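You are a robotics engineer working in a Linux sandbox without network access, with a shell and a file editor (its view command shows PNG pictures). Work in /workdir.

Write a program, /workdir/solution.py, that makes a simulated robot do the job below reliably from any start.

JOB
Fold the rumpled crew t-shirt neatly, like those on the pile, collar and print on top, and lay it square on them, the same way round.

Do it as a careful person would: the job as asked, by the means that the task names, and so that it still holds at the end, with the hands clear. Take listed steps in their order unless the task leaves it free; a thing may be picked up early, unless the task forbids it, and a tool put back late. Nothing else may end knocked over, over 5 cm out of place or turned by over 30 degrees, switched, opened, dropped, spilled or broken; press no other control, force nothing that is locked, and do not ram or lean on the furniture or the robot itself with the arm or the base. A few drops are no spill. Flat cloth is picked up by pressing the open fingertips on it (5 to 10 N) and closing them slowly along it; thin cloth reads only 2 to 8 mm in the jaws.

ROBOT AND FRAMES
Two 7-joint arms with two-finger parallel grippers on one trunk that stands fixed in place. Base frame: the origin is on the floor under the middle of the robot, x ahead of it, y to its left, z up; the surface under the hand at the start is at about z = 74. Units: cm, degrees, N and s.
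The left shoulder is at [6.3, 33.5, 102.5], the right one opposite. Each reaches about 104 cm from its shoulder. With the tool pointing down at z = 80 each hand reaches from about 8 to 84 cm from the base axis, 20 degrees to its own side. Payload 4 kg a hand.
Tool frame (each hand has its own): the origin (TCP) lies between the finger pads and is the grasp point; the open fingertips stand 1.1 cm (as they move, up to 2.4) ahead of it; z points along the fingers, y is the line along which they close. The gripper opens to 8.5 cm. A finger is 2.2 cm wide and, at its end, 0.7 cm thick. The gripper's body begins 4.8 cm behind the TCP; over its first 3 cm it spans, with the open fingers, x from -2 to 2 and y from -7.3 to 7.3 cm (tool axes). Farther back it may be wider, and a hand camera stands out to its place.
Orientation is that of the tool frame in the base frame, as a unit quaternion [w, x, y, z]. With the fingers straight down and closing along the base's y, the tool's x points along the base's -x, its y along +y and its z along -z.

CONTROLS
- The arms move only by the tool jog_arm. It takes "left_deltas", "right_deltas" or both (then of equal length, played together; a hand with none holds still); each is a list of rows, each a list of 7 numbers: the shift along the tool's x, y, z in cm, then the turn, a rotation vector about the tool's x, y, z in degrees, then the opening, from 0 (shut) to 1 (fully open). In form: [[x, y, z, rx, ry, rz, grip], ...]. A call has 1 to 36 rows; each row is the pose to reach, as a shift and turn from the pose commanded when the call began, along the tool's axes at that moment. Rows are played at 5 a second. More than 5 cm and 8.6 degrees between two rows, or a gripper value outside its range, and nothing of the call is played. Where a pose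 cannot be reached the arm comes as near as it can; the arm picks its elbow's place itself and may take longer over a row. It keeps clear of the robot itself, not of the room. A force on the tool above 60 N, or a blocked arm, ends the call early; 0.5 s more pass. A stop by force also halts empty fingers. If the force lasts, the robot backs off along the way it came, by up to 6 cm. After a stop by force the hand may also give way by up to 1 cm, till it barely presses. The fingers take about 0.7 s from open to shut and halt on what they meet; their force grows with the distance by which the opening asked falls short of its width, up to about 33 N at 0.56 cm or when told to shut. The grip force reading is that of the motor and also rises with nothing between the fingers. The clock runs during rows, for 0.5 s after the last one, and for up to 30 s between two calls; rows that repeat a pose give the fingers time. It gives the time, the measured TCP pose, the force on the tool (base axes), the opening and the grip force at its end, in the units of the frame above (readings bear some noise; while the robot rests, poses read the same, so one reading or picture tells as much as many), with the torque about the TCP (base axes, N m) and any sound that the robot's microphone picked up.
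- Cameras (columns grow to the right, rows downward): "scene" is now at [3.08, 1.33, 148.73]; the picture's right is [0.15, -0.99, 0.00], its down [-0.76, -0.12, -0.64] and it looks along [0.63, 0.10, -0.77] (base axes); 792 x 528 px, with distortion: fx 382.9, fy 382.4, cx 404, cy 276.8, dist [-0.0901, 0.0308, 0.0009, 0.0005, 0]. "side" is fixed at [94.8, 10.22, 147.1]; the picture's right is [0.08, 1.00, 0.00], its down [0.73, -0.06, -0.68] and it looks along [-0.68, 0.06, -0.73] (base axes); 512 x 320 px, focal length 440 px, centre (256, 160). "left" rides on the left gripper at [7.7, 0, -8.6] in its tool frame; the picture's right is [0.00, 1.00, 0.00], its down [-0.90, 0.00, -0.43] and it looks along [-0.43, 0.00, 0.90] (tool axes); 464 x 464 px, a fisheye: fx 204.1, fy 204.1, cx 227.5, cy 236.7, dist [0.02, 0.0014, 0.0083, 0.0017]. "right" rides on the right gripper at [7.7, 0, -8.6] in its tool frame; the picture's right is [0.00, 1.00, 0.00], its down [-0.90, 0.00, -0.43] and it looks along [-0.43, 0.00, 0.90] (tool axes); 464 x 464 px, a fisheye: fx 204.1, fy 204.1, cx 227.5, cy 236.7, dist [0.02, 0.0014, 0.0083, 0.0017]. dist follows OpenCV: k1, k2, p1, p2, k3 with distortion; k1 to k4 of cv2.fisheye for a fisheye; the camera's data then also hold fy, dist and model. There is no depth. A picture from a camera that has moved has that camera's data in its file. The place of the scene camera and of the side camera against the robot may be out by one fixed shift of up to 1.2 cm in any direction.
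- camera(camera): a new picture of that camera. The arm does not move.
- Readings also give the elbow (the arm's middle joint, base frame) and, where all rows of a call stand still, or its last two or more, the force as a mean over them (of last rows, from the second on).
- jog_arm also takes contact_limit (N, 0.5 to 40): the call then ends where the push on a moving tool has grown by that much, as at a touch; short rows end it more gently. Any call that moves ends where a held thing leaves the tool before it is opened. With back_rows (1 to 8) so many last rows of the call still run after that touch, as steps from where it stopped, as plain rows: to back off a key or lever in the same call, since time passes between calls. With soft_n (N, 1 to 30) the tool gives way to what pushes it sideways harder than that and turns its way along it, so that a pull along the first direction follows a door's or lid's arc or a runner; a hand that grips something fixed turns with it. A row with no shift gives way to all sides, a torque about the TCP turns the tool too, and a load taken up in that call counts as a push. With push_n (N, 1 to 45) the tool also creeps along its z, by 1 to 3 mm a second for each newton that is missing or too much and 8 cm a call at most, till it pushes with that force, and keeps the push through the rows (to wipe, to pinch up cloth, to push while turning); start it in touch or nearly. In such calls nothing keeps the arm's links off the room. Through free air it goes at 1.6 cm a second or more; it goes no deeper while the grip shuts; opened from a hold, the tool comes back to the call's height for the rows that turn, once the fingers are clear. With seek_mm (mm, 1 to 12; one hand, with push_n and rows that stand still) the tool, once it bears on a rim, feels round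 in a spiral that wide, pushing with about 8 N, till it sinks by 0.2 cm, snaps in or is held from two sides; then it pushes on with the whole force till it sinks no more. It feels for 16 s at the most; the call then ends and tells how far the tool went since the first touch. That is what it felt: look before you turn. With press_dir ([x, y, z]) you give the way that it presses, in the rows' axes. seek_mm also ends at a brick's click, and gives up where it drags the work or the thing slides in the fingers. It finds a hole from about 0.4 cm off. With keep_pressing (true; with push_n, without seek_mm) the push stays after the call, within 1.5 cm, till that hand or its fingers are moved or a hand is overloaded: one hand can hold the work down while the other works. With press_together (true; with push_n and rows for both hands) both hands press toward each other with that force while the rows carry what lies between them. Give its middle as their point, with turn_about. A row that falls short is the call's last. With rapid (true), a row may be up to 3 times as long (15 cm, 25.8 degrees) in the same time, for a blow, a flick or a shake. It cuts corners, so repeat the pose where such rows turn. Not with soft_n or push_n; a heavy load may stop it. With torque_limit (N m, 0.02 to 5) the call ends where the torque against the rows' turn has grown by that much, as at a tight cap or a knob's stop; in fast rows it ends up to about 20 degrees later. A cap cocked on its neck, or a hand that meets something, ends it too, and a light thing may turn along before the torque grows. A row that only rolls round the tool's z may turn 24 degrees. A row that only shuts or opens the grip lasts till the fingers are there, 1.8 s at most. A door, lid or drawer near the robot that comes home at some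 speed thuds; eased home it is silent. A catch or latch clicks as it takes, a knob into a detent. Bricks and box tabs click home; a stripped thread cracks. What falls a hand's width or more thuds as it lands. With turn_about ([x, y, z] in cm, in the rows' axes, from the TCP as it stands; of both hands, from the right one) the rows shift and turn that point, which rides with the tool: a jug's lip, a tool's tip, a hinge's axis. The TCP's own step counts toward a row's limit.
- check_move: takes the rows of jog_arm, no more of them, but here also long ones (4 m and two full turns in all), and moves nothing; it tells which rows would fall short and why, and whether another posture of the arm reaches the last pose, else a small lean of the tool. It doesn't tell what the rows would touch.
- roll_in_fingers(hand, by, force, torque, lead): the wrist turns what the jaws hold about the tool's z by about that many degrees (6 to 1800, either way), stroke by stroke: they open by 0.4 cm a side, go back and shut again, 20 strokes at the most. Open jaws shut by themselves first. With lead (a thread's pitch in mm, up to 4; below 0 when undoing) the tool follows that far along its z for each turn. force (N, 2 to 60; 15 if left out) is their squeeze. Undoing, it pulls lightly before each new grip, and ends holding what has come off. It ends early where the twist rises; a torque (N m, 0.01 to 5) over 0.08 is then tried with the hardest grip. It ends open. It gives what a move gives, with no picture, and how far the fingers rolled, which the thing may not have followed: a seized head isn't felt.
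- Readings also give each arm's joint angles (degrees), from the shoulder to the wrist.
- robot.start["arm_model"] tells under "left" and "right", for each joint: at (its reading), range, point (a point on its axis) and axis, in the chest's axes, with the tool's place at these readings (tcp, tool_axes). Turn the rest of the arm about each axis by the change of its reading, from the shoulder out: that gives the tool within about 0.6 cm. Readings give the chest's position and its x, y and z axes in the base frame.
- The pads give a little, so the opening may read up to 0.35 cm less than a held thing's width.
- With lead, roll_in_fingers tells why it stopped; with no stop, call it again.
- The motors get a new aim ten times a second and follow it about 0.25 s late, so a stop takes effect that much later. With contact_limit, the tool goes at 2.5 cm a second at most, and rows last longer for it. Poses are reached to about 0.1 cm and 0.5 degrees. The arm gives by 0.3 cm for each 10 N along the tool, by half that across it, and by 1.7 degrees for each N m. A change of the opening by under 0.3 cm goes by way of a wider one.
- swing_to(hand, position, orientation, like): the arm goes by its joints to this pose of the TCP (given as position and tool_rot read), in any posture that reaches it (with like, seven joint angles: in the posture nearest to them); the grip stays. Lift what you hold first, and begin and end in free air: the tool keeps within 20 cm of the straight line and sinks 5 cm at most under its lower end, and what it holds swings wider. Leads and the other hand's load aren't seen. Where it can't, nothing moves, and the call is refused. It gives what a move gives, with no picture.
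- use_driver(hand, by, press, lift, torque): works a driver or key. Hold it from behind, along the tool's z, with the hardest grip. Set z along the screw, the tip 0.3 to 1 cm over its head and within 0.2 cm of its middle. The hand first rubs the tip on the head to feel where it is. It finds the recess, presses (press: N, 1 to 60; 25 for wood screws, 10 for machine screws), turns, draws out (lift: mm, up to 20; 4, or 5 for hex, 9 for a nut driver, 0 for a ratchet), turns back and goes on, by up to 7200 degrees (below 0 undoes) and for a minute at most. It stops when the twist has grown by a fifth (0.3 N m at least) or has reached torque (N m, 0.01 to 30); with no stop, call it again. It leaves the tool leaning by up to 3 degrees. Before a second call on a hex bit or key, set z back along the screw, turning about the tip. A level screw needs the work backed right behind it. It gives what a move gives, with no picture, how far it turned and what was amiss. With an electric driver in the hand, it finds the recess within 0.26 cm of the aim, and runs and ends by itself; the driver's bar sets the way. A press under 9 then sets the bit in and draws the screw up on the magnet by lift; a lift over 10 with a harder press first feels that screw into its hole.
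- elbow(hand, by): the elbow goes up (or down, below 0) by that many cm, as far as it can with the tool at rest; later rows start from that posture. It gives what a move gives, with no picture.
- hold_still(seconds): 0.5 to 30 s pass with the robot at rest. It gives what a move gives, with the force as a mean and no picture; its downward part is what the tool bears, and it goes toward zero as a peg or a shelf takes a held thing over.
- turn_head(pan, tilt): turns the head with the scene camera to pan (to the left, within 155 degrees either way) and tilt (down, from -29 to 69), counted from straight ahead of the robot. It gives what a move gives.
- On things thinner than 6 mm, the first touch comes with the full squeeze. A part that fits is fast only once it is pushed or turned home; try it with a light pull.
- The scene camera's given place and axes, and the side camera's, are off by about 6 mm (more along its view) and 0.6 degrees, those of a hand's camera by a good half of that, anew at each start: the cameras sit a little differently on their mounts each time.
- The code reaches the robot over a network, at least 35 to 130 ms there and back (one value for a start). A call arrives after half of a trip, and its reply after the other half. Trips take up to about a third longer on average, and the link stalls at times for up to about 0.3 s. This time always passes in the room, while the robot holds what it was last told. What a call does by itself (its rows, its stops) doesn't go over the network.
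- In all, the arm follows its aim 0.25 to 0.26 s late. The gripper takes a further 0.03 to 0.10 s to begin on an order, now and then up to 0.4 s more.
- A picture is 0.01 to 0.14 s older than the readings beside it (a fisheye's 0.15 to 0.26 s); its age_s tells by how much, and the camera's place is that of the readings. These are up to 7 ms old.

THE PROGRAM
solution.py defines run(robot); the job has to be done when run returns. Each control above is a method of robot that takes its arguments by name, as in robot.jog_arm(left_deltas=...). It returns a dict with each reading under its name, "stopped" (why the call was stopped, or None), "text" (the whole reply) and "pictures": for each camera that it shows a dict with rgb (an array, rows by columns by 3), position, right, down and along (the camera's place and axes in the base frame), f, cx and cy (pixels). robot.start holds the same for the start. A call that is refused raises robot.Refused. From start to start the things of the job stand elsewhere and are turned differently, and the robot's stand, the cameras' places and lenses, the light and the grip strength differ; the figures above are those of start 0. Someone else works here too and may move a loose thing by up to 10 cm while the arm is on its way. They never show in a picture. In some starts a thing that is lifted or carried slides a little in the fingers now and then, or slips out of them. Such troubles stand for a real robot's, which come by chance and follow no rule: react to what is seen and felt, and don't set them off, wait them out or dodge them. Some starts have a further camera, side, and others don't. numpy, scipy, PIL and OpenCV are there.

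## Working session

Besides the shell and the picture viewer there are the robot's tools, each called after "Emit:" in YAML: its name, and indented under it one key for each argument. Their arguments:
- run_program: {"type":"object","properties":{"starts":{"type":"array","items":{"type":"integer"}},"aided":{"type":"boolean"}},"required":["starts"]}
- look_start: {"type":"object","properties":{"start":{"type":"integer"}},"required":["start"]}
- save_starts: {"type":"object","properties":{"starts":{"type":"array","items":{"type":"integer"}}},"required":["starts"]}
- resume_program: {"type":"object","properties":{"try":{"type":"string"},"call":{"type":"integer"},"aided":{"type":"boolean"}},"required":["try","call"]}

Start 0 reads:
clock: 0.0
left_position: [49.87, 37.97, 108.83]
left_tool_rot: [0.001, 0.001, 1.0, 0.0]
left_ft_force: [0.2, -1.2, 0.0]
left_ft_torque: [-0.01, -0.02, -0.03]
left_finger_gap: 8.51
left_grip_force: 0.0
left_joint angles: [32.8, 24.7, 62.4, 78.8, -21.8, 89.1, -152.3]
left_elbow: [21.61, 23.67, 140.4]
right_position: [45.02, -9.3, 110.4]
right_tool_rot: [0.0, 0.0, 1.0, 0.0]
right_ft_force: [-0.1, 0.1, 0.5]
right_ft_torque: [0.0, 0.02, 0.0]
right_finger_gap: 8.51
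right_grip_force: 0.0
right_joint angles: [16.0, 21.6, -23.9, 70.9, 8.6, 89.2, 141.5]
right_elbow: [20.89, -29.32, 141.63]
chest position: [-0.0, -0.0, 102.49]
chest axes: [[1.0, -0.0002, 0.0], [0.0002, 1.0, 0.0], [0.0, 0.0, 1.0]]
head pan, tilt: [8.7, 50.6]
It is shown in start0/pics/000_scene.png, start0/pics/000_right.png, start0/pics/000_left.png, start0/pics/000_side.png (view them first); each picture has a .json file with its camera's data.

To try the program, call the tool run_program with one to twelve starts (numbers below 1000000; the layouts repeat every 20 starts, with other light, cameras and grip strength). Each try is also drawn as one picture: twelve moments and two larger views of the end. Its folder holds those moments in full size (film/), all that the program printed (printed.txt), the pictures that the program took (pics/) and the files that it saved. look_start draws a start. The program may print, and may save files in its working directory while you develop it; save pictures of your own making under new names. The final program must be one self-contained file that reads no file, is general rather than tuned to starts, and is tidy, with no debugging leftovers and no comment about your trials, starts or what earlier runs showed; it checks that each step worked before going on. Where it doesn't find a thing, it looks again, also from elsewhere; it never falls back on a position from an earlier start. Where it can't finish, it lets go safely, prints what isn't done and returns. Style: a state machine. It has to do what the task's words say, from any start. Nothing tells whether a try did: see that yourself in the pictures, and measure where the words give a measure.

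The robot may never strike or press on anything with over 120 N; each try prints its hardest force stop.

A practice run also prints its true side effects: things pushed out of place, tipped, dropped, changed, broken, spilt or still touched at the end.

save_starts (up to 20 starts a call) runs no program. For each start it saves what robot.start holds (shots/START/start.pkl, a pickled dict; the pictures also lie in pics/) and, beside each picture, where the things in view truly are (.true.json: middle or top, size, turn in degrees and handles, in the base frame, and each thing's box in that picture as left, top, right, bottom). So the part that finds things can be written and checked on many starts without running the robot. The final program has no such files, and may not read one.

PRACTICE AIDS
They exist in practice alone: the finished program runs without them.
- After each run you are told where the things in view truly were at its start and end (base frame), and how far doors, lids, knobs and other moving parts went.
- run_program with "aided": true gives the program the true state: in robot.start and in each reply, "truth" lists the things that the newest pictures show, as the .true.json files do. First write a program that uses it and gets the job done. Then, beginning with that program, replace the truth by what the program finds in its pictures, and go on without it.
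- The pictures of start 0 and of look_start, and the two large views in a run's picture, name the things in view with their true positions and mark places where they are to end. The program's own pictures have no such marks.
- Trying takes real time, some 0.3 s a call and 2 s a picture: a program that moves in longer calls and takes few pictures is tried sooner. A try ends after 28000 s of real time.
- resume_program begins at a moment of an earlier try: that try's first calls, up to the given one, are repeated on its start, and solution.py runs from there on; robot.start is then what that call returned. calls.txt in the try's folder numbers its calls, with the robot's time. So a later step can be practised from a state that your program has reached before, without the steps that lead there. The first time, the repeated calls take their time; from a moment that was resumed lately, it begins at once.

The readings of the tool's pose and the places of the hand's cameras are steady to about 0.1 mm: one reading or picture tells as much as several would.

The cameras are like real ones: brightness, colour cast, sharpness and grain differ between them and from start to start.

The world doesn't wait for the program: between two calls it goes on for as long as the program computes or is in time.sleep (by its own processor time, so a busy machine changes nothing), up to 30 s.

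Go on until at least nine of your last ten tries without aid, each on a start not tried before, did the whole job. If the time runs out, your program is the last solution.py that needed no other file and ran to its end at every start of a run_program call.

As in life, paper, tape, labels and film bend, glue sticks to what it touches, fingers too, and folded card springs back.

```bash
cd /workdir; ls -laR . | head -50; for f in start0/pics/*.json; do echo $f; cat $f; echo; done; nproc; free -g; python3 -c "import numpy, scipy, cv2, PIL; print(numpy.__version__, scipy.__version__, cv2.__version__, PIL.__version__)"; pip list 2>/dev/null
```

```text
.:
total 16
drwxr-xr-x  4 agent agent 4096 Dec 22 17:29 .
drwxr-xr-x 22 root  root  4096 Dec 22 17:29 ..
drwxr-xr-x  2 agent agent 4096 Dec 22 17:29 pics
drwxr-xr-x  3 agent agent 4096 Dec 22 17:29 start0

./pics:
total 8
drwxr-xr-x 2 agent agent 4096 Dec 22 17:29 .
drwxr-xr-x 4 agent agent 4096 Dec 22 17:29 ..

./start0:
total 12
drwxr-xr-x 3 agent agent 4096 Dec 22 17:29 .
drwxr-xr-x 4 agent agent 4096 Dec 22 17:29 ..
drwxr-xr-x 2 agent agent 4096 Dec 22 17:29 pics

./start0/pics:
total 1176
drwxr-xr-x 2 agent agent   4096 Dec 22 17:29 .
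drwxr-xr-x 3 agent agent   4096 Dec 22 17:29 ..
-rw-r--r-- 1 agent agent    268 Jan  1  1970 000_left.json
-rw-r--r-- 1 agent agent 235555 Jan  1  1970 000_left.png
-rw-r--r-- 1 agent agent    266 Jan  1  1970 000_right.json
-rw-r--r-- 1 agent agent 259574 Jan  1  1970 000_right.png
-rw-r--r-- 1 agent agent    272 Jan  1  1970 000_scene.json
-rw-r--r-- 1 agent agent 474578 Jan  1  1970 000_scene.png
-rw-r--r-- 1 agent agent    192 Jan  1  1970 000_side.json
-rw-r--r-- 1 agent agent 202343 Jan  1  1970 000_side.png
start0/pics/000_left.json
{"position": [42.15, 38.02, 117.46], "right": [0.0025, 1.0, -0.0007], "down": [0.9027, -0.0019, 0.4303], "along": [0.4303, -0.0017, -0.9027], "f": 204.1, "cx": 227.5, "cy": 236.7, "fy": 204.1, "dist": [0.02, 0.0014, 0.0083, 0.0017], "model": "fisheye", "age_s": 0.168}
start0/pics/000_right.json
{"position": [37.34, -9.32, 118.87], "right": [0.002, 1.0, -0.0012], "down": [0.9031, -0.0013, 0.4295], "along": [0.4295, -0.002, -0.9031], "f": 204.1, "cx": 227.5, "cy": 236.7, "fy": 204.1, "dist": [0.02, 0.0014, 0.0083, 0.0017], "model": "fisheye", "age_s": 0.226}
start0/pics/000_scene.json
{"position": [3.08, 1.33, 148.73], "right": [0.1516, -0.9884, 0.0], "down": [-0.7634, -0.1171, -0.6352], "along": [0.6279, 0.0963, -0.7723], "f": 382.9, "cx": 404.0, "cy": 276.8, "fy": 382.4, "dist": [-0.0901, 0.0308, 0.0009, 0.0005, 0], "model": "radial", "age_s": 0.045}
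start0/pics/000_side.json
{"position": [94.8, 10.22, 147.1], "right": [0.0846, 0.9964, 0.0], "down": [0.7287, -0.0619, -0.682], "along": [-0.6796, 0.0577, -0.7313], "f": 439.6, "cx": 256.0, "cy": 160.0, "age_s": 0.034}
2
               total        used        free      shared  buff/cache   available
Mem:               3           0           3           0           0           3
Swap:              0           0           0
2.3.5 1.16.1 4.12.0 12.3.0
```

View /workdir/start0/pics/000_scene.png

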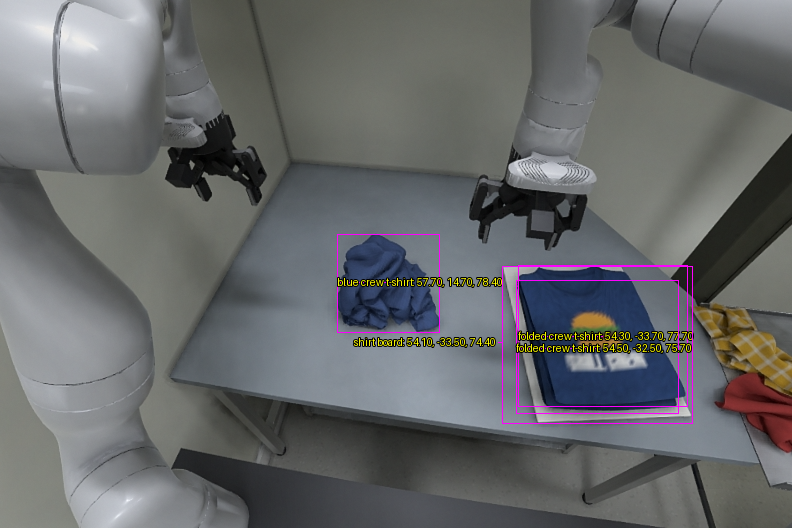

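View /workdir/start0/pics/000_side.png

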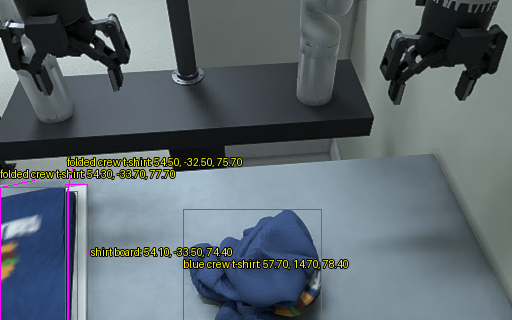

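View /workdir/start0/pics/000_left.png

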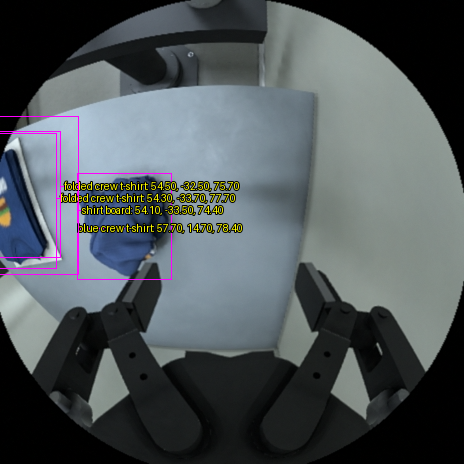

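View /workdir/start0/pics/000_right.png

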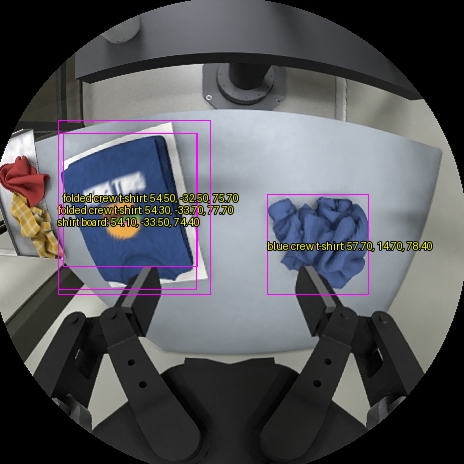

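Emit:
save_starts:
  starts: [0,1,2,3,4,5,6,7,8,9,10,11,12,13,14,15,16,17,18,19]

```text
shots/0: start.pkl, pics/000_scene.true.json, pics/000_right.true.json, pics/000_left.true.json, pics/000_side.true.json
shots/1: start.pkl, pics/000_scene.true.json, pics/000_right.true.json, pics/000_left.true.json, pics/000_side.true.json
shots/2: start.pkl, pics/000_scene.true.json, pics/000_right.true.json, pics/000_left.true.json, pics/000_side.true.json
shots/3: start.pkl, pics/000_scene.true.json, pics/000_right.true.json, pics/000_left.true.json, pics/000_side.true.json
shots/4: start.pkl, pics/000_scene.true.json, pics/000_right.true.json, pics/000_left.true.json, pics/000_side.true.json
shots/5: start.pkl, pics/000_scene.true.json, pics/000_right.true.json, pics/000_left.true.json, pics/000_side.true.json
shots/6: start.pkl, pics/000_scene.true.json, pics/000_right.true.json, pics/000_left.true.json, pics/000_side.true.json
shots/7: start.pkl, pics/000_scene.true.json, pics/000_right.true.json, pics/000_left.true.json, pics/000_side.true.json
shots/8: start.pkl, pics/000_scene.true.json, pics/000_right.true.json, pics/000_left.true.json, pics/000_side.true.json
shots/9: start.pkl, pics/000_scene.true.json, pics/000_right.true.json, pics/000_left.true.json, pics/000_side.true.json
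shots/10: start.pkl, pics/000_scene.true.json, pics/000_right.true.json, pics/000_left.true.json, pics/000_side.true.json
shots/11: start.pkl, pics/000_scene.true.json, pics/000_right.true.json, pics/000_left.true.json, pics/000_side.true.json
shots/12: start.pkl, pics/000_scene.true.json, pics/000_right.true.json, pics/000_left.true.json, pics/000_side.true.json
shots/13: start.pkl, pics/000_scene.true.json, pics/000_right.true.json, pics/000_left.true.json, pics/000_side.true.json
shots/14: start.pkl, pics/000_scene.true.json, pics/000_right.true.json, pics/000_left.true.json, pics/000_side.true.json
shots/15: start.pkl, pics/000_scene.true.json, pics/000_right.true.json, pics/000_left.true.json, pics/000_side.true.json
shots/16: start.pkl, pics/000_scene.true.json, pics/000_right.true.json, pics/000_left.true.json, pics/000_side.true.json
shots/17: start.pkl, pics/000_scene.true.json, pics/000_right.true.json, pics/000_left.true.json, pics/000_side.true.json
shots/18: start.pkl, pics/000_scene.true.json, pics/000_right.true.json, pics/000_left.true.json, pics/000_side.true.json
shots/19: start.pkl, pics/000_scene.true.json, pics/000_right.true.json, pics/000_left.true.json, pics/000_side.true.json
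```

```bash
cd /workdir; ls shots/0 shots/0/pics; cat shots/0/pics/000_scene.true.json; echo; python3 -c "
import pickle
s=pickle.load(open('shots/0/start.pkl','rb'))
for k,v in s.items():
    if k=='pictures':
        for c,p in v.items(): print(c,{a:(b if a!='rgb' else b.shape) for a,b in p.items()})
    else: print(k,repr(v))
"
python3 -c "
from PIL import Image
for g in range(2):
    im=Image.new('RGB',(528*3,352*4))
    for i in range(10):
        a=Image.open(f'shots/{g*10+i}/pics/000_scene.png').resize((528,352))
        im.paste(a,((i%3)*528,(i//3)*352))
    im.save(f'/tmp/m{g}.png')
"
```

```text
shots/0:
pics
start.pkl

shots/0/pics:
000_left.json
000_left.png
000_left.true.json
000_right.json
000_right.png
000_right.true.json
000_scene.json
000_scene.png
000_scene.true.json
000_side.json
000_side.png
000_side.true.json
{"time_s": 0.0, "things": [{"name": "blue crew t-shirt", "centre": [57.7, 14.7, 78.4], "corners": [[68.6, 7.6, 75.0], [64.0, 22.3, 80.1], [48.6, 21.8, 74.3], [51.1, 0.2, 74.7]], "top_z": 88.4, "own_corners": [[48.3, 13.9, 74.4], [58.7, 16.6, 74.2], [49.6, 2.2, 75.2], [50.8, 20.7, 74.1]], "lies_open": 0.12, "neck": [68.6, 11.6, 74.5], "box": [337, 234, 439, 332]}, {"name": "folded crew t-shirt", "centre": [54.3, -33.7, 77.7], "size": [28.6, 37.2, 2.0], "yaw": -79.0, "tilt": 0, "foot_top_z": [76.8, 78.7], "box": [518, 265, 687, 406]}, {"name": "folded crew t-shirt", "centre": [54.5, -32.5, 75.7], "size": [28.6, 37.2, 2.0], "yaw": -82.0, "tilt": 0, "foot_top_z": [74.4, 77.0], "box": [516, 280, 678, 413]}, {"name": "shirt board", "centre": [54.1, -33.5, 74.4], "size": [32.0, 40.0, 0.8], "yaw": -81.0, "tilt": 0, "foot_top_z": [74.0, 74.8], "box": [502, 266, 692, 423]}]}
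stopped None
text 'clock: 0.0\nleft_position: [49.87, 37.97, 108.83]\nleft_tool_rot: [0.001, 0.001, 1.0, 0.0]\nleft_ft_force: [0.2, -1.2, 0.0]\nleft_ft_torque: [-0.01, -0.02, -0.03]\nleft_finger_gap: 8.51\nleft_grip_force: 0.0\nleft_joint angles: [32.8, 24.7, 62.4, 78.8, -21.8, 89.1, -152.3]\nleft_elbow: [21.61, 23.67, 140.4]\nright_position: [45.02, -9.3, 110.4]\nright_tool_rot: [0.0, 0.0, 1.0, 0.0]\nright_ft_force: [-0.1, 0.1, 0.5]\nright_ft_torque: [0.0, 0.02, 0.0]\nright_finger_gap: 8.51\nright_grip_force: 0.0\nright_joint angles: [16.0, 21.6, -23.9, 70.9, 8.6, 89.2, 141.5]\nright_elbow: [20.89, -29.32, 141.63]\nchest position: [-0.0, -0.0, 102.49]\nchest axes: [[1.0, -0.0002, 0.0], [0.0002, 1.0, 0.0], [0.0, 0.0, 1.0]]\nhead pan, tilt: [8.7, 50.6]'
clock 0.0
left_position [49.87, 37.97, 108.83]
left_tool_rot [0.001, 0.001, 1.0, 0.0]
left_ft_force [0.2, -1.2, 0.0]
left_ft_torque [-0.01, -0.02, -0.03]
left_finger_gap 8.51
left_grip_force 0.0
left_joint angles [32.8, 24.7, 62.4, 78.8, -21.8, 89.1, -152.3]
left_elbow [21.61, 23.67, 140.4]
right_position [45.02, -9.3, 110.4]
right_tool_rot [0.0, 0.0, 1.0, 0.0]
right_ft_force [-0.1, 0.1, 0.5]
right_ft_torque [0.0, 0.02, 0.0]
right_finger_gap 8.51
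right_grip_force 0.0
right_joint angles [16.0, 21.6, -23.9, 70.9, 8.6, 89.2, 141.5]
right_elbow [20.89, -29.32, 141.63]
chest position [-0.0, -0.0, 102.49]
chest axes [[1.0, -0.0002, 0.0], [0.0002, 1.0, 0.0], [0.0, 0.0, 1.0]]
head pan, tilt [8.7, 50.6]
scene {'position': array([  3.08,   1.33, 148.73]), 'right': array([ 0.1516, -0.9884,  0.    ]), 'down': array([-0.7634, -0.1171, -0.6352]), 'along': array([ 0.6279,  0.0963, -0.7723]), 'f': 382.9, 'cx': 404.0, 'cy': 276.8, 'fy': 382.4, 'dist': array([-0.0901,  0.0308,  0.0009,  0.0005,  0.    ]), 'model': 'radial', 'age_s': 0.045, 'rgb': (528, 792, 3)}
right {'position': array([ 37.34,  -9.32, 118.87]), 'right': array([ 0.002 ,  1.    , -0.0012]), 'down': array([ 0.9031, -0.0013,  0.4295]), 'along': array([ 0.4295, -0.002 , -0.9031]), 'f': 204.1, 'cx': 227.5, 'cy': 236.7, 'fy': 204.1, 'dist': array([0.02  , 0.0014, 0.0083, 0.0017]), 'model': 'fisheye', 'age_s': 0.226, 'rgb': (464, 464, 3)}
left {'position': array([ 42.15,  38.02, 117.46]), 'right': array([ 2.5e-03,  1.0e+00, -7.0e-04]), 'down': array([ 0.9027, -0.0019,  0.4303]), 'along': array([ 0.4303, -0.0017, -0.9027]), 'f': 204.1, 'cx': 227.5, 'cy': 236.7, 'fy': 204.1, 'dist': array([0.02  , 0.0014, 0.0083, 0.0017]), 'model': 'fisheye', 'age_s': 0.168, 'rgb': (464, 464, 3)}
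side {'position': array([ 94.8 ,  10.22, 147.1 ]), 'right': array([0.0846, 0.9964, 0.    ]), 'down': array([ 0.7287, -0.0619, -0.682 ]), 'along': array([-0.6796,  0.0577, -0.7313]), 'f': 439.6, 'cx': 256.0, 'cy': 160.0, 'age_s': 0.034, 'rgb': (320, 512, 3)}
arm_model {'left': {'at': [32.75, 24.72, 62.4, 78.84, -21.77, 89.11, -152.3], 'range': [[-175.0, 175.0], [-126.0, 126.0], [-175.0, 175.0], [2.0, 145.0], [-175.0, 175.0], [-117.0, 117.0], [-175.0, 175.0]], 'point': [[6.0, 33.0, -12.84], [6.29, 33.45, 0.0], [14.04, 29.23, 19.11], [21.71, 23.94, 37.98], [40.44, 33.09, 37.45], [49.83, 37.99, 37.3], [49.86, 37.98, 20.55]], 'axis': [[0.0, 0.0, -1.0], [0.541, 0.841, 0.0], [0.3518, -0.2263, 0.9083], [-0.4264, 0.8251, 0.3707], [0.8856, 0.4642, -0.0143], [-0.4642, 0.8857, -0.0001], [0.0012, 0.0005, -1.0]], 'slides': [False, False, False, False, False, False, False], 'tcp': [49.87, 37.99, 6.35], 'tool_axes': [[-1.0, 0.0008, -0.0012], [0.0008, 1.0, 0.0005], [0.0012, 0.0005, -1.0]]}, 'right': {'at': [15.99, 21.63, -23.89, 70.89, 8.58, 89.18, 141.49], 'range': [[-175.0, 175.0], [-126.0, 126.0], [-175.0, 175.0], [2.0, 145.0], [-175.0, 175.0], [-117.0, 117.0], [-175.0, 175.0]], 'point': [[6.0, -33.0, -12.84], [6.15, -33.52, 0.0], [13.78, -31.99, 19.56], [20.84, -29.36, 39.21], [36.77, -15.9, 39.01], [45.05, -9.29, 38.86], [45.04, -9.28, 22.11]], 'axis': [[0.0, 0.0, 1.0], [-0.2754, 0.9613, 0.0], [-0.3544, -0.1015, -0.9296], [-0.6137, 0.7753, 0.1493], [-0.7827, -0.6223, 0.0142], [-0.6223, 0.7828, 0.0001], [-0.0001, -0.0001, 1.0]], 'slides': [False, False, False, False, False, False, False], 'tcp': [45.04, -9.28, 7.91], 'tool_axes': [[-1.0, 0.0003, -0.0001], [0.0003, 1.0, 0.0001], [0.0001, 0.0001, -1.0]]}}
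```

View /tmp/m0.png

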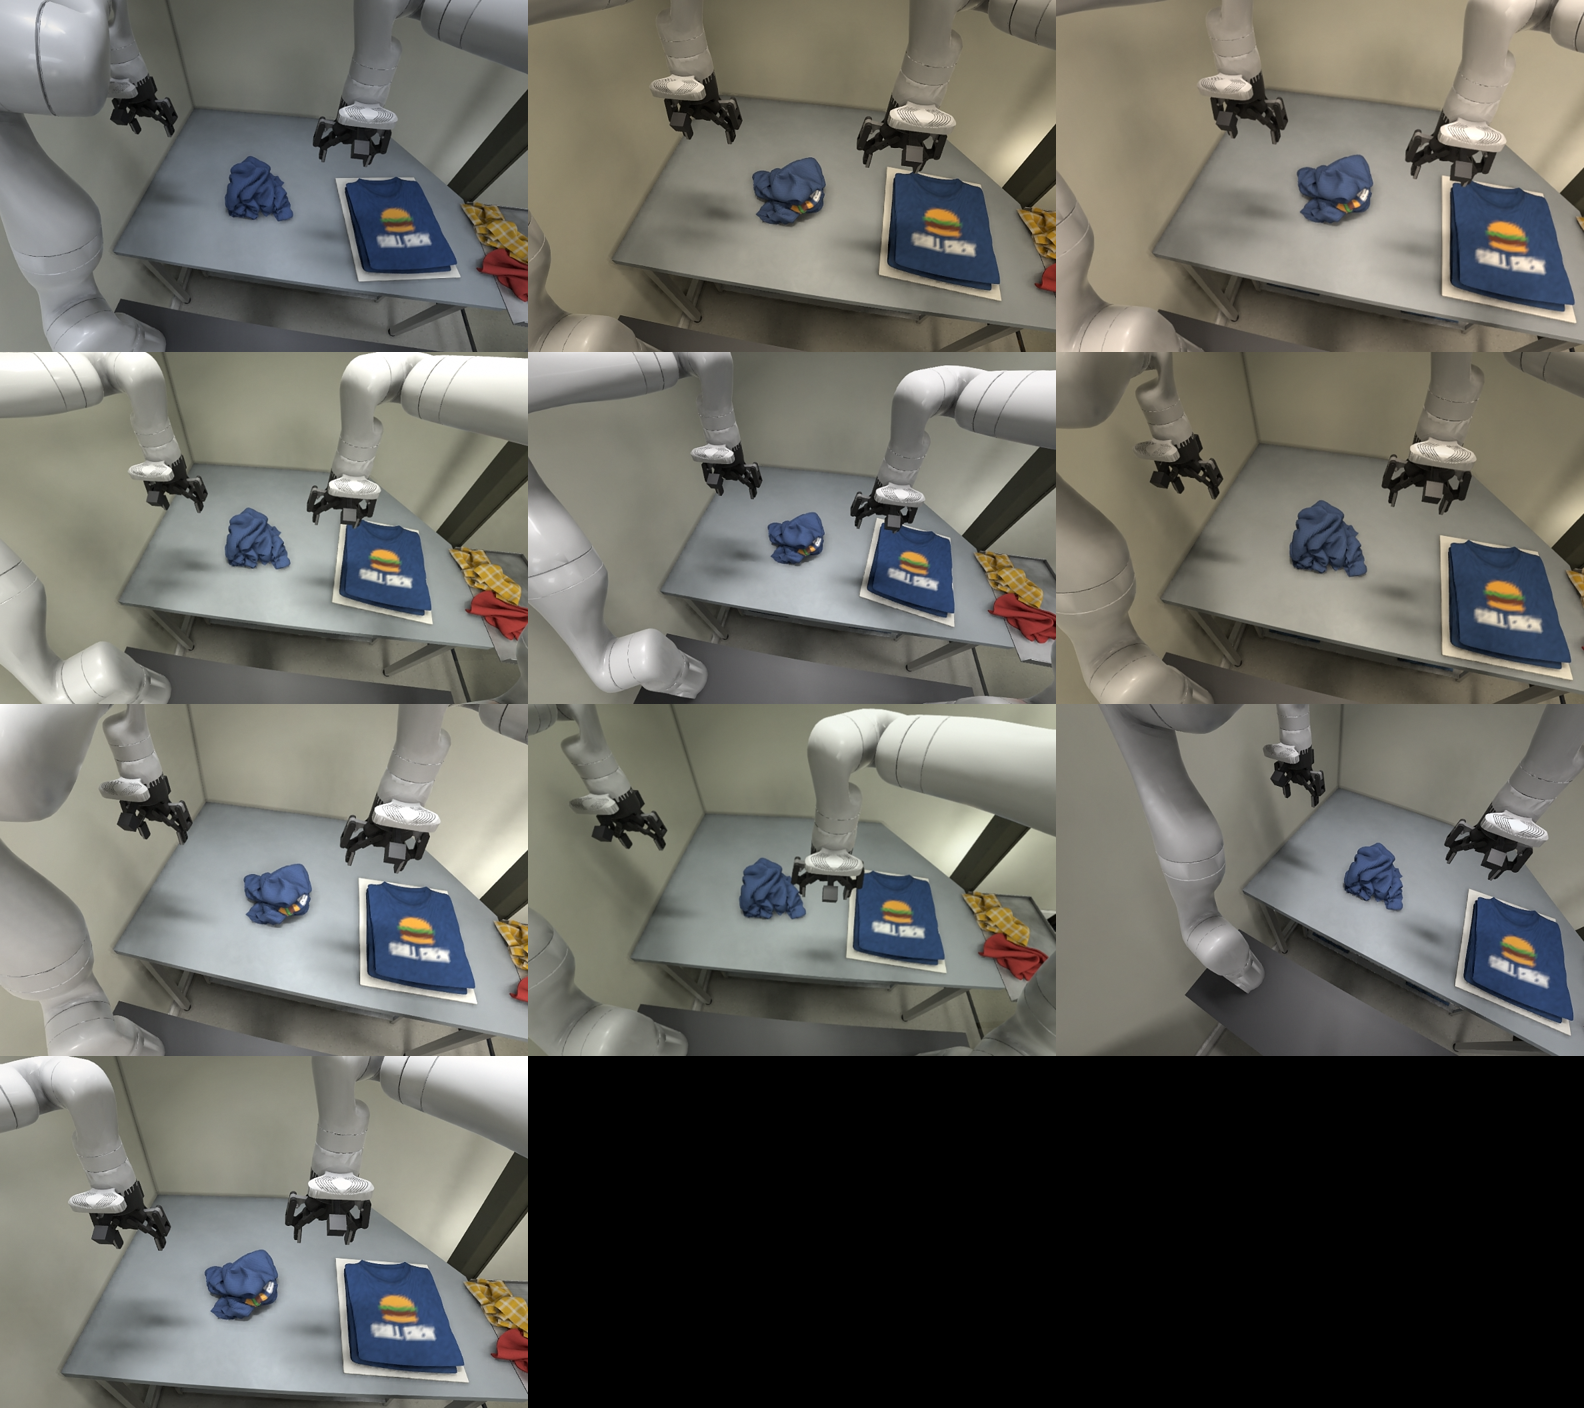

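View /tmp/m1.png

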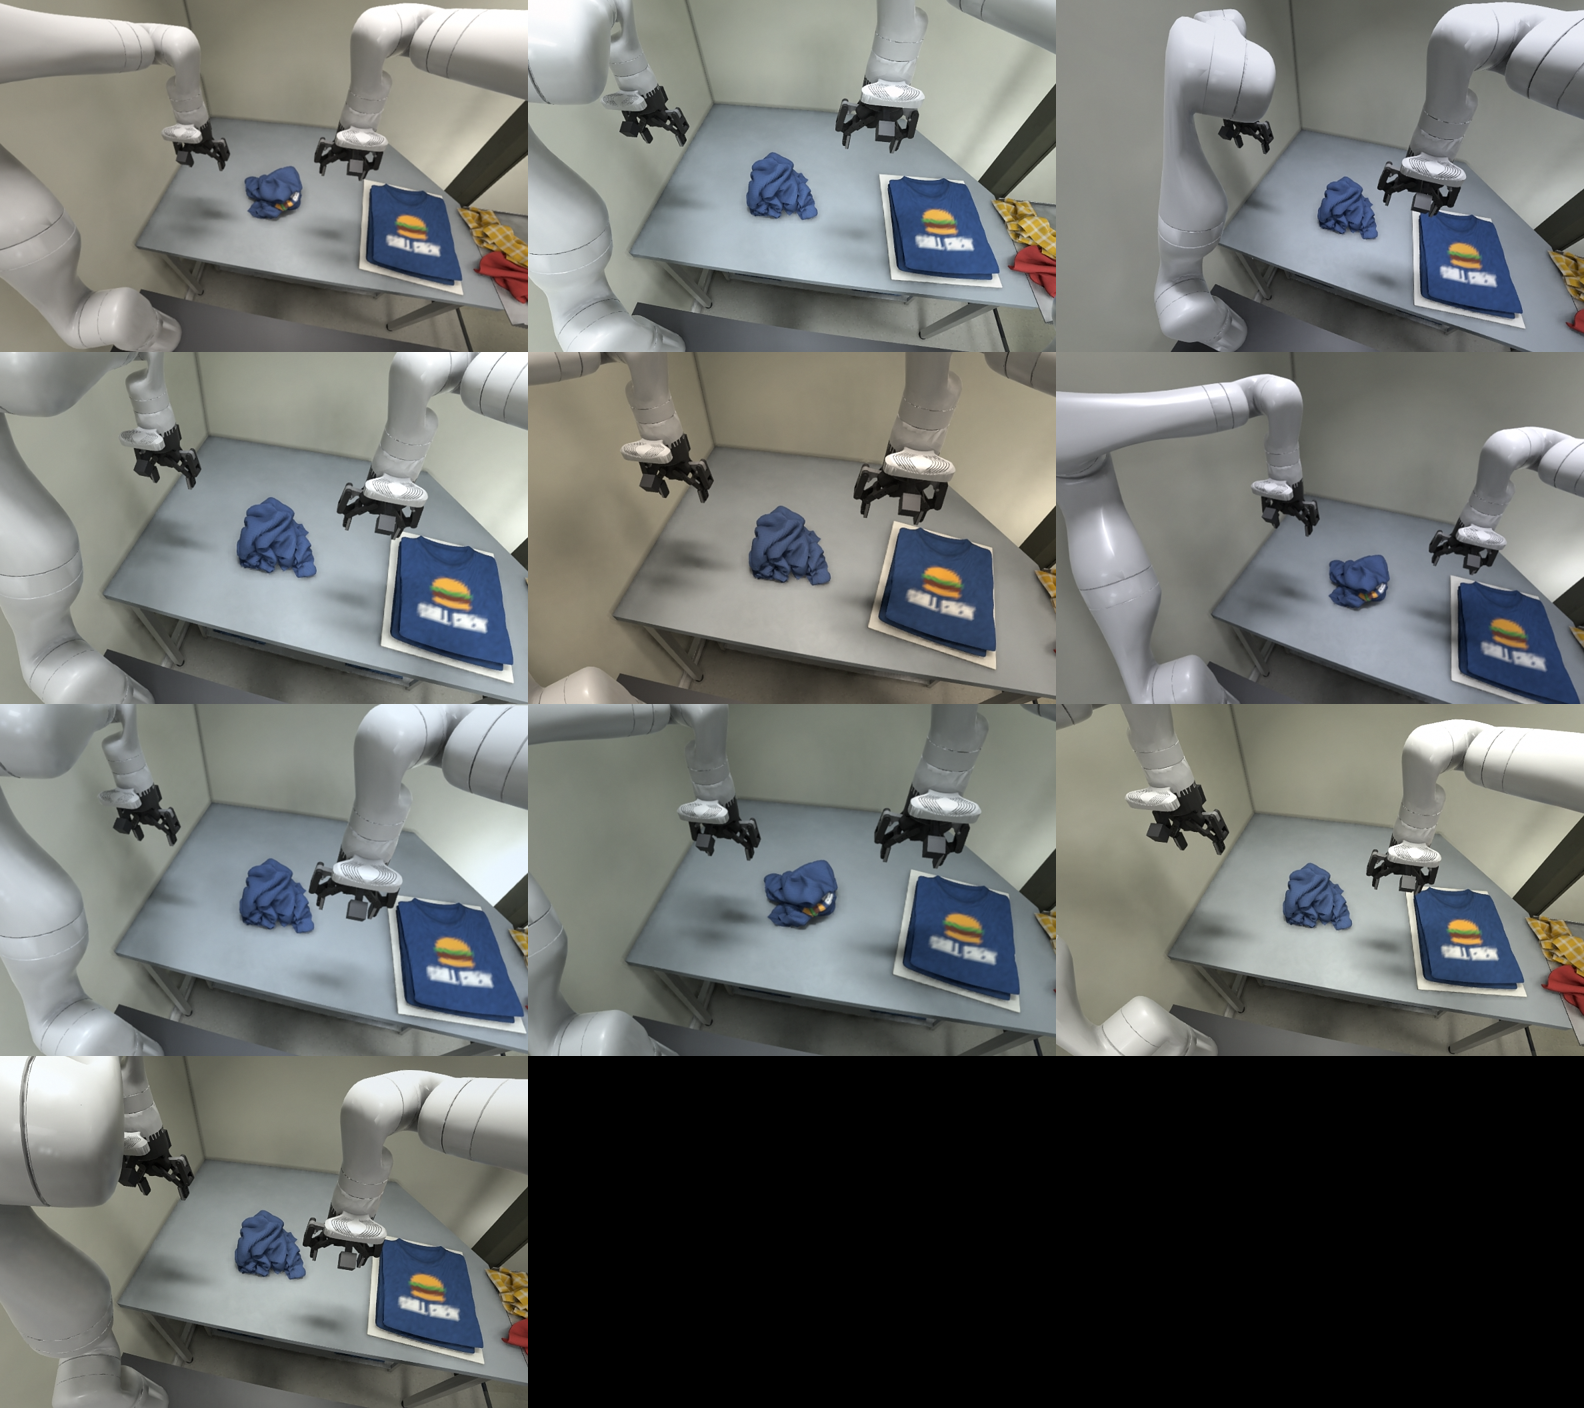

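```bash
cd /workdir; python3 -c "
import json,pickle
for i in range(20):
    t=json.load(open(f'shots/{i}/pics/000_scene.true.json'))['things']
    s=pickle.load(open(f'shots/{i}/start.pkl','rb'))
    a=t[0]
    print(i,a['name'],a['centre'],a['top_z'],'own',a['own_corners'],'neck',a['neck'],a['lies_open'])
    print('    ',[(b['centre'],b['yaw']) for b in t[1:]], t[1]['size'], len(t))
    p=s['pictures']['scene']
    print('    ',p['position'],p['f'],s['head pan, tilt'],list(s['pictures']),s['pictures']['side']['position'] if 'side' in s['pictures'] else None, s['chest position'])
"
```

```text
0 blue crew t-shirt [57.7, 14.7, 78.4] 88.4 own [[48.3, 13.9, 74.4], [58.7, 16.6, 74.2], [49.6, 2.2, 75.2], [50.8, 20.7, 74.1]] neck [68.6, 11.6, 74.5] 0.12
     [([54.3, -33.7, 77.7], -79.0), ([54.5, -32.5, 75.7], -82.0), ([54.1, -33.5, 74.4], -81.0)] [28.6, 37.2, 2.0] 4
     [  3.08   1.33 148.73] 382.9 [8.7, 50.6] ['scene', 'right', 'left', 'side'] [ 94.8   10.22 147.1 ] [-0.0, -0.0, 102.49]
1 blue crew t-shirt [59.3, 10.2, 78.4] 88.4 own [[68.7, 11.0, 74.4], [58.3, 8.4, 74.2], [67.4, 22.8, 75.2], [66.2, 4.3, 74.1]] neck [48.4, 13.4, 74.5] 0.12
     [([56.0, -34.1, 77.7], -94.0), ([56.5, -34.2, 75.7], -96.0), ([55.9, -33.8, 74.4], -95.0)] [28.6, 37.2, 2.0] 4
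     [  3.04   1.35 148.7 ] 447.1 [8.8, 50.8] ['scene', 'right', 'left', 'side'] [ 86.64  17.75 147.5 ] [-0.01, -0.01, 102.47]
2 blue crew t-shirt [59.3, 10.2, 78.4] 88.4 own [[68.7, 11.0, 74.4], [58.3, 8.4, 74.2], [67.4, 22.8, 75.2], [66.2, 4.3, 74.1]] neck [48.4, 13.4, 74.5] 0.12
     [([53.5, -36.6, 77.7], -90.0), ([54.1, -36.4, 75.7], -93.0), ([53.4, -36.4, 74.4], -92.0)] [28.6, 37.2, 2.0] 4
     [  2.97   1.87 148.74] 459.8 [12.3, 50.6] ['scene', 'right', 'left', 'side'] [ 91.44  39.45 130.75] [0.02, 0.0, 102.48]
3 blue crew t-shirt [57.7, 14.8, 78.4] 88.4 own [[48.3, 13.9, 74.4], [58.7, 16.6, 74.2], [49.6, 2.2, 75.2], [50.8, 20.7, 74.1]] neck [68.6, 11.6, 74.5] 0.12
     [([56.4, -33.1, 77.7], -96.0), ([56.9, -33.3, 75.7], -99.0), ([56.3, -32.9, 74.4], -98.0)] [28.6, 37.2, 2.0] 4
     [  3.04   1.11 148.65] 364.7 [7.3, 51.2] ['scene', 'right', 'left', 'side'] [ 94.83  37.01 129.22] [-0.02, -0.0, 102.48]
4 blue crew t-shirt [59.3, 10.2, 78.4] 88.4 own [[68.7, 11.1, 74.4], [58.3, 8.4, 74.2], [67.4, 22.8, 75.2], [66.2, 4.3, 74.1]] neck [48.4, 13.4, 74.5] 0.12
     [([55.9, -33.7, 77.7], -100.0), ([56.3, -33.4, 75.7], -103.0), ([55.8, -33.5, 74.4], -102.0)] [28.6, 37.2, 2.0] 4
     [  3.     1.42 148.66] 344.9 [9.4, 51.1] ['scene', 'right', 'left', 'side'] [ 84.45 -35.41 129.09] [0.02, -0.0, 102.49]
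5 blue crew t-shirt [57.7, 14.7, 78.4] 88.4 own [[48.3, 13.9, 74.4], [58.7, 16.6, 74.2], [49.6, 2.2, 75.2], [50.8, 20.7, 74.1]] neck [68.6, 11.6, 74.5] 0.12Traceback (most recent call last):
  File "<string>", line 8, in <module>
    print('    ',[(b['centre'],b['yaw']) for b in t[1:]], t[1]['size'], len(t))
                                                          ~^^^
IndexError: list index out of range
```

```bash
cd /workdir; python3 -c "
import json,pickle
for i in range(20):
    t={}
    for c in ['scene','left','right','side']:
        try: 
            for k,b in enumerate(json.load(open(f'shots/{i}/pics/000_{c}.true.json'))['things']): t[(b['name'],b['centre'][2])]=b
        except Exception as e: pass
    t=list(t.values())
    s=pickle.load(open(f'shots/{i}/start.pkl','rb'))
    a=t[0]
    print(i,a['name'],a['centre'],a['top_z'],'own',a['own_corners'],'neck',a['neck'],a['lies_open'])
    print('    ',[(b['name'][:6],b['centre'],b.get('yaw')) for b in t[1:]])
    p=s['pictures']['scene']
    print('    ',p['position'],p['f'],s['head pan, tilt'],s['pictures']['side']['position'] if 'side' in s['pictures'] else None, s['pictures']['left']['f'])
"
```

```text
0 blue crew t-shirt [57.7, 14.7, 78.4] 88.4 own [[48.3, 13.9, 74.4], [58.7, 16.6, 74.2], [49.6, 2.2, 75.2], [50.8, 20.7, 74.1]] neck [68.6, 11.6, 74.5] 0.12
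     [('folded', [54.3, -33.7, 77.7], -79.0), ('folded', [54.5, -32.5, 75.7], -82.0), ('shirt ', [54.1, -33.5, 74.4], -81.0)]
     [  3.08   1.33 148.73] 382.9 [8.7, 50.6] [ 94.8   10.22 147.1 ] 204.1
1 blue crew t-shirt [59.3, 10.2, 78.4] 88.4 own [[68.7, 11.0, 74.4], [58.3, 8.4, 74.2], [67.4, 22.8, 75.2], [66.2, 4.3, 74.1]] neck [48.4, 13.4, 74.5] 0.12
     [('folded', [56.0, -34.1, 77.7], -94.0), ('folded', [56.5, -34.2, 75.7], -96.0), ('shirt ', [55.9, -33.8, 74.4], -95.0)]
     [  3.04   1.35 148.7 ] 447.1 [8.8, 50.8] [ 86.64  17.75 147.5 ] 204.1
2 blue crew t-shirt [59.3, 10.2, 78.4] 88.4 own [[68.7, 11.0, 74.4], [58.3, 8.4, 74.2], [67.4, 22.8, 75.2], [66.2, 4.3, 74.1]] neck [48.4, 13.4, 74.5] 0.12
     [('folded', [53.5, -36.6, 77.7], -90.0), ('folded', [54.1, -36.4, 75.7], -93.0), ('shirt ', [53.4, -36.4, 74.4], -92.0)]
     [  2.97   1.87 148.74] 459.8 [12.3, 50.6] [ 91.44  39.45 130.75] 204.1
3 blue crew t-shirt [57.7, 14.8, 78.4] 88.4 own [[48.3, 13.9, 74.4], [58.7, 16.6, 74.2], [49.6, 2.2, 75.2], [50.8, 20.7, 74.1]] neck [68.6, 11.6, 74.5] 0.12
     [('folded', [56.4, -33.1, 77.7], -96.0), ('folded', [56.9, -33.3, 75.7], -99.0), ('shirt ', [56.3, -32.9, 74.4], -98.0)]
     [  3.04   1.11 148.65] 364.7 [7.3, 51.2] [ 94.83  37.01 129.22] 204.1
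4 blue crew t-shirt [59.3, 10.2, 78.4] 88.4 own [[68.7, 11.1, 74.4], [58.3, 8.4, 74.2], [67.4, 22.8, 75.2], [66.2, 4.3, 74.1]] neck [48.4, 13.4, 74.5] 0.12
     [('folded', [55.9, -33.7, 77.7], -100.0), ('folded', [56.3, -33.4, 75.7], -103.0), ('shirt ', [55.8, -33.5, 74.4], -102.0)]
     [  3.     1.42 148.66] 344.9 [9.4, 51.1] [ 84.45 -35.41 129.09] 204.1
5 blue crew t-shirt [57.7, 14.7, 78.4] 88.4 own [[48.3, 13.9, 74.4], [58.7, 16.6, 74.2], [49.6, 2.2, 75.2], [50.8, 20.7, 74.1]] neck [68.6, 11.6, 74.5] 0.12
     []
     [  2.95   1.95 148.72] 447.6 [12.9, 50.7] [ 95.06 -14.94 136.24] 204.1
6 blue crew t-shirt [59.3, 10.2, 78.4] 88.4 own [[68.7, 11.0, 74.4], [58.3, 8.4, 74.2], [67.4, 22.8, 75.2], [66.2, 4.3, 74.1]] neck [48.4, 13.4, 74.5] 0.12
     [('folded', [55.5, -32.3, 77.7], -87.0), ('folded', [55.9, -31.6, 75.7], -90.0), ('shirt ', [55.4, -32.0, 74.4], -89.0)]
     [  2.99   1.83 148.74] 412.5 [12.0, 50.5] [ 90.76 -30.19 129.91] 204.1
7 blue crew t-shirt [57.7, 14.7, 78.4] 88.4 own [[48.3, 13.9, 74.4], [58.7, 16.6, 74.2], [49.6, 2.2, 75.2], [50.8, 20.7, 74.1]] neck [68.6, 11.6, 74.5] 0.12
     [('folded', [54.4, -31.7, 77.7], -94.0), ('folded', [54.9, -31.9, 75.7], -97.0)]
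     [  3.09   0.73 148.66] 368.1 [4.8, 51.1] [ 90.66  -6.64 142.33] 204.1
8 blue crew t-shirt [57.7, 14.8, 78.4] 88.4 own [[48.3, 13.9, 74.4], [58.7, 16.6, 74.2], [49.6, 2.2, 75.2], [50.8, 20.7, 74.1]] neck [68.6, 11.6, 74.5] 0.12
     []
     [  1.48   3.95 147.94] 351.9 [29.2, 56.0] [ 94.64  -4.05 143.1 ] 204.1
9 blue crew t-shirt [59.3, 10.2, 78.4] 88.4 own [[68.7, 11.0, 74.4], [58.3, 8.4, 74.2], [67.4, 22.8, 75.2], [66.2, 4.3, 74.1]] neck [48.4, 13.4, 74.5] 0.12
     [('folded', [53.7, -34.4, 77.7], -92.0), ('folded', [54.2, -34.3, 75.7], -94.0)]
     [  3.92   0.45 149.84] 438.1 [2.7, 43.7] [ 91.46  28.71 143.41] 204.1
10 blue crew t-shirt [59.3, 10.2, 78.4] 88.4 own [[68.7, 11.0, 74.4], [58.3, 8.4, 74.2], [67.4, 22.8, 75.2], [66.2, 4.3, 74.1]] neck [48.4, 13.4, 74.5] 0.12
     [('folded', [53.2, -38.9, 77.7], -95.0), ('folded', [53.7, -39.1, 75.7], -98.0)]
     [  3.1    1.59 148.82] 347.7 [10.4, 50.0] [ 79.1   34.74 146.38] 204.1
11 blue crew t-shirt [57.7, 14.7, 78.4] 88.4 own [[48.3, 13.9, 74.4], [58.7, 16.6, 74.2], [49.6, 2.2, 75.2], [50.8, 20.7, 74.1]] neck [68.6, 11.6, 74.5] 0.12
     []
     [  3.07   1.22 148.7 ] 401.1 [8.1, 50.8] [ 89.93   3.43 152.56] 204.1
12 blue crew t-shirt [57.7, 14.8, 78.4] 88.4 own [[48.3, 13.9, 74.4], [58.7, 16.6, 74.2], [49.6, 2.2, 75.2], [50.8, 20.7, 74.1]] neck [68.6, 11.6, 74.5] 0.12
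     [('folded', [53.1, -29.1, 77.7], -82.0)]
     [  3.21   3.01 149.48] 343.4 [18.9, 45.9] [ 94.82 -12.16 138.21] 204.1
13 blue crew t-shirt [57.7, 14.7, 78.4] 88.4 own [[48.3, 13.9, 74.4], [58.7, 16.6, 74.2], [49.6, 2.2, 75.2], [50.8, 20.7, 74.1]] neck [68.6, 11.6, 74.5] 0.12
     [('folded', [53.9, -36.2, 77.7], -92.0), ('folded', [54.4, -36.2, 75.7], -95.0), ('shirt ', [53.7, -36.0, 74.4], -93.0)]
     [  2.82   2.34 148.69] 466.8 [15.5, 50.9] [ 87.43   6.91 148.49] 204.1
14 blue crew t-shirt [57.7, 14.7, 78.4] 88.4 own [[48.3, 13.9, 74.4], [58.7, 16.6, 74.2], [49.6, 2.2, 75.2], [50.8, 20.7, 74.1]] neck [68.6, 11.6, 74.5] 0.12
     [('folded', [55.8, -30.5, 77.7], -99.0), ('folded', [56.2, -30.3, 75.7], -102.0), ('shirt ', [55.7, -30.3, 74.4], -101.0)]
     [  3.08   1.5  148.77] 461.2 [9.8, 50.4] [ 95.67  30.93 139.93] 204.1
15 blue crew t-shirt [59.3, 10.2, 78.4] 88.4 own [[68.7, 11.0, 74.4], [58.3, 8.4, 74.2], [67.4, 22.8, 75.2], [66.2, 4.3, 74.1]] neck [48.4, 13.4, 74.5] 0.12
     [('folded', [55.7, -38.5, 77.7], -88.0), ('folded', [56.2, -38.0, 75.7], -91.0), ('shirt ', [55.5, -38.3, 74.4], -90.0)]
     [  3.38   3.28 149.9 ] 364.6 [20.1, 43.3] [ 95.84 -23.32 130.98] 204.1
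16 blue crew t-shirt [57.7, 14.8, 78.4] 88.4 own [[48.3, 13.9, 74.4], [58.7, 16.6, 74.2], [49.6, 2.2, 75.2], [50.8, 20.7, 74.1]] neck [68.6, 11.6, 74.5] 0.12
     []
     [  3.     2.01 148.8 ] 423.6 [13.2, 50.1] [ 82.73 -29.56 130.11] 204.1
17 blue crew t-shirt [59.3, 10.2, 78.4] 88.4 own [[68.7, 11.0, 74.4], [58.3, 8.4, 74.2], [67.4, 22.8, 75.2], [66.2, 4.3, 74.1]] neck [48.4, 13.4, 74.5] 0.12
     [('folded', [55.6, -36.0, 77.7], -99.0), ('folded', [56.0, -35.8, 75.7], -101.0), ('shirt ', [55.5, -35.7, 74.4], -100.0)]
     [  3.09   1.51 148.78] 451.4 [9.9, 50.3] [ 85.19  14.4  150.4 ] 204.1
18 blue crew t-shirt [57.7, 14.8, 78.4] 88.4 own [[48.3, 13.9, 74.4], [58.7, 16.6, 74.2], [49.6, 2.2, 75.2], [50.8, 20.7, 74.1]] neck [68.6, 11.6, 74.5] 0.12
     [('folded', [54.8, -35.6, 77.7], -84.0), ('folded', [55.1, -34.6, 75.7], -86.0), ('shirt ', [54.6, -35.4, 74.4], -85.0)]
     [  3.11   1.64 148.83] 393.6 [10.6, 49.9] [ 78.76 -36.46 134.26] 204.1
19 blue crew t-shirt [57.7, 14.8, 78.4] 88.4 own [[48.3, 13.9, 74.4], [58.7, 16.6, 74.2], [49.6, 2.2, 75.2], [50.8, 20.7, 74.1]] neck [68.6, 11.6, 74.5] 0.12
     []
     [  3.02   1.76 148.76] 403.7 [11.5, 50.5] [  6.86  40.42 145.52] 204.1
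```

Emit:
save_starts:
  starts: [20,21,22,23,40,41,105,106,1007,1008,5009,77010]

```text
shots/20: start.pkl, pics/000_scene.true.json, pics/000_right.true.json, pics/000_left.true.json, pics/000_side.true.json
shots/21: start.pkl, pics/000_scene.true.json, pics/000_right.true.json, pics/000_left.true.json, pics/000_side.true.json
shots/22: start.pkl, pics/000_scene.true.json, pics/000_right.true.json, pics/000_left.true.json, pics/000_side.true.json
shots/23: start.pkl, pics/000_scene.true.json, pics/000_right.true.json, pics/000_left.true.json, pics/000_side.true.json
shots/40: start.pkl, pics/000_scene.true.json, pics/000_right.true.json, pics/000_left.true.json, pics/000_side.true.json
shots/41: start.pkl, pics/000_scene.true.json, pics/000_right.true.json, pics/000_left.true.json, pics/000_side.true.json
shots/105: start.pkl, pics/000_scene.true.json, pics/000_right.true.json, pics/000_left.true.json, pics/000_side.true.json
shots/106: start.pkl, pics/000_scene.true.json, pics/000_right.true.json, pics/000_left.true.json, pics/000_side.true.json
shots/1007: start.pkl, pics/000_scene.true.json, pics/000_right.true.json, pics/000_left.true.json, pics/000_side.true.json
shots/1008: start.pkl, pics/000_scene.true.json, pics/000_right.true.json, pics/000_left.true.json, pics/000_side.true.json
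shots/5009: start.pkl, pics/000_scene.true.json, pics/000_right.true.json, pics/000_left.true.json, pics/000_side.true.json
shots/77010: start.pkl, pics/000_scene.true.json, pics/000_right.true.json, pics/000_left.true.json, pics/000_side.true.json
```

```bash
cd /workdir; python3 -c "
import json,pickle
for i in [20, 21, 22, 23, 40, 41, 105, 106, 1007, 1008, 5009, 77010]:
    t={}
    for c in ['scene','left','right','side']:
        try: 
            for k,b in enumerate(json.load(open(f'shots/{i}/pics/000_{c}.true.json'))['things']): t[(b['name'],b['centre'][2])]=b
        except Exception as e: pass
    t=list(t.values())
    s=pickle.load(open(f'shots/{i}/start.pkl','rb'))
    a=t[0]
    print(i,a['name'],a['centre'],a['top_z'],'neck',a['neck'],a['lies_open'],[(b['name'][:6],b['centre'],b.get('yaw')) for b in t[1:2]])
    p=s['pictures']['scene']
    print('    ',p['position'],p['f'],s['head pan, tilt'],s['pictures']['side']['position'] if 'side' in s['pictures'] else None, s['pictures']['left']['f'])
"
python3 -c "
from PIL import Image
im=Image.new('RGB',(528*3,352*4))
for i,s in enumerate([20, 21, 22, 23, 40, 41, 105, 106, 1007, 1008, 5009, 77010]):
    a=Image.open(f'shots/{s}/pics/000_scene.png').resize((528,352))
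    im.paste(a,((i%3)*528,(i//3)*352))
im.save(f'/tmp/m0.png')
"
```

```text
20 blue crew t-shirt [57.7, 14.7, 78.4] 88.4 neck [68.6, 11.6, 74.5] 0.12 [('folded', [54.3, -33.7, 77.7], -79.0)]
     [  2.2    3.09 148.26] 349.9 [21.7, 53.8] [ 90.55  28.33 142.03] 204.1
21 blue crew t-shirt [59.3, 10.2, 78.4] 88.4 neck [48.4, 13.4, 74.5] 0.12 [('folded', [56.0, -34.1, 77.7], -94.0)]
     [  3.07   1.57 148.78] 466.8 [10.3, 50.3] [ 88.56  -6.07 143.48] 204.1
22 blue crew t-shirt [59.3, 10.2, 78.4] 88.4 neck [48.4, 13.4, 74.5] 0.12 []
     [  3.09   0.8  148.66] 350.6 [5.3, 51.1] [ 89.92 -15.05 138.18] 204.1
23 blue crew t-shirt [57.7, 14.7, 78.4] 88.4 neck [68.6, 11.6, 74.5] 0.12 [('folded', [56.4, -33.1, 77.7], -96.0)]
     [  2.84   2.35 148.71] 381.9 [15.6, 50.7] [ 81.69 -32.65 139.38] 204.1
40 blue crew t-shirt [57.7, 14.7, 78.4] 88.4 neck [68.6, 11.6, 74.5] 0.12 []
     [  2.94   2.04 148.74] 382.9 [13.5, 50.6] [ 87.42  42.66 145.75] 204.1
41 blue crew t-shirt [59.3, 10.2, 78.4] 88.4 neck [48.4, 13.4, 74.5] 0.12 [('folded', [56.0, -34.1, 77.7], -94.0)]
     [  2.96   2.03 148.75] 362.1 [13.3, 50.5] [ 87.4  -23.21 139.51] 204.1
105 blue crew t-shirt [57.7, 14.7, 78.4] 88.4 neck [68.6, 11.6, 74.5] 0.12 []
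     [  3.07   1.18 148.7 ] 437.5 [7.8, 50.8] [ 89.86  -9.39 140.96] 204.1
106 blue crew t-shirt [59.3, 10.2, 78.4] 88.4 neck [48.4, 13.4, 74.5] 0.12 [('folded', [55.5, -32.3, 77.7], -87.0)]
     [  3.05   1.51 148.73] 342.1 [9.9, 50.6] [ 88.59 -33.33 131.46] 204.1
1007 blue crew t-shirt [57.7, 14.8, 78.4] 88.4 neck [68.6, 11.6, 74.5] 0.12 []
     [  3.09   0.61 148.66] 359.8 [4.0, 51.1] [ 90.61 -23.84 129.98] 204.1
1008 blue crew t-shirt [57.7, 14.7, 78.4] 88.4 neck [68.6, 11.6, 74.5] 0.12 []
     [  2.92   2.14 148.74] 402.1 [14.1, 50.5] [ 85.31 -23.89 135.47] 204.1
5009 blue crew t-shirt [59.3, 10.2, 78.4] 88.4 neck [48.4, 13.4, 74.5] 0.12 [('folded', [53.7, -34.4, 77.7], -92.0)]
     [  3.04   1.37 148.69] 436.6 [9.0, 50.9] [ 95.88 -25.24 130.16] 204.1
77010 blue crew t-shirt [59.3, 10.2, 78.4] 88.4 neck [48.4, 13.4, 74.5] 0.12 [('folded', [53.2, -38.9, 77.7], -95.0)]
     [  3.02   1.64 148.73] 374.9 [10.8, 50.6] [ 92.61  -7.3  147.72] 204.1
```

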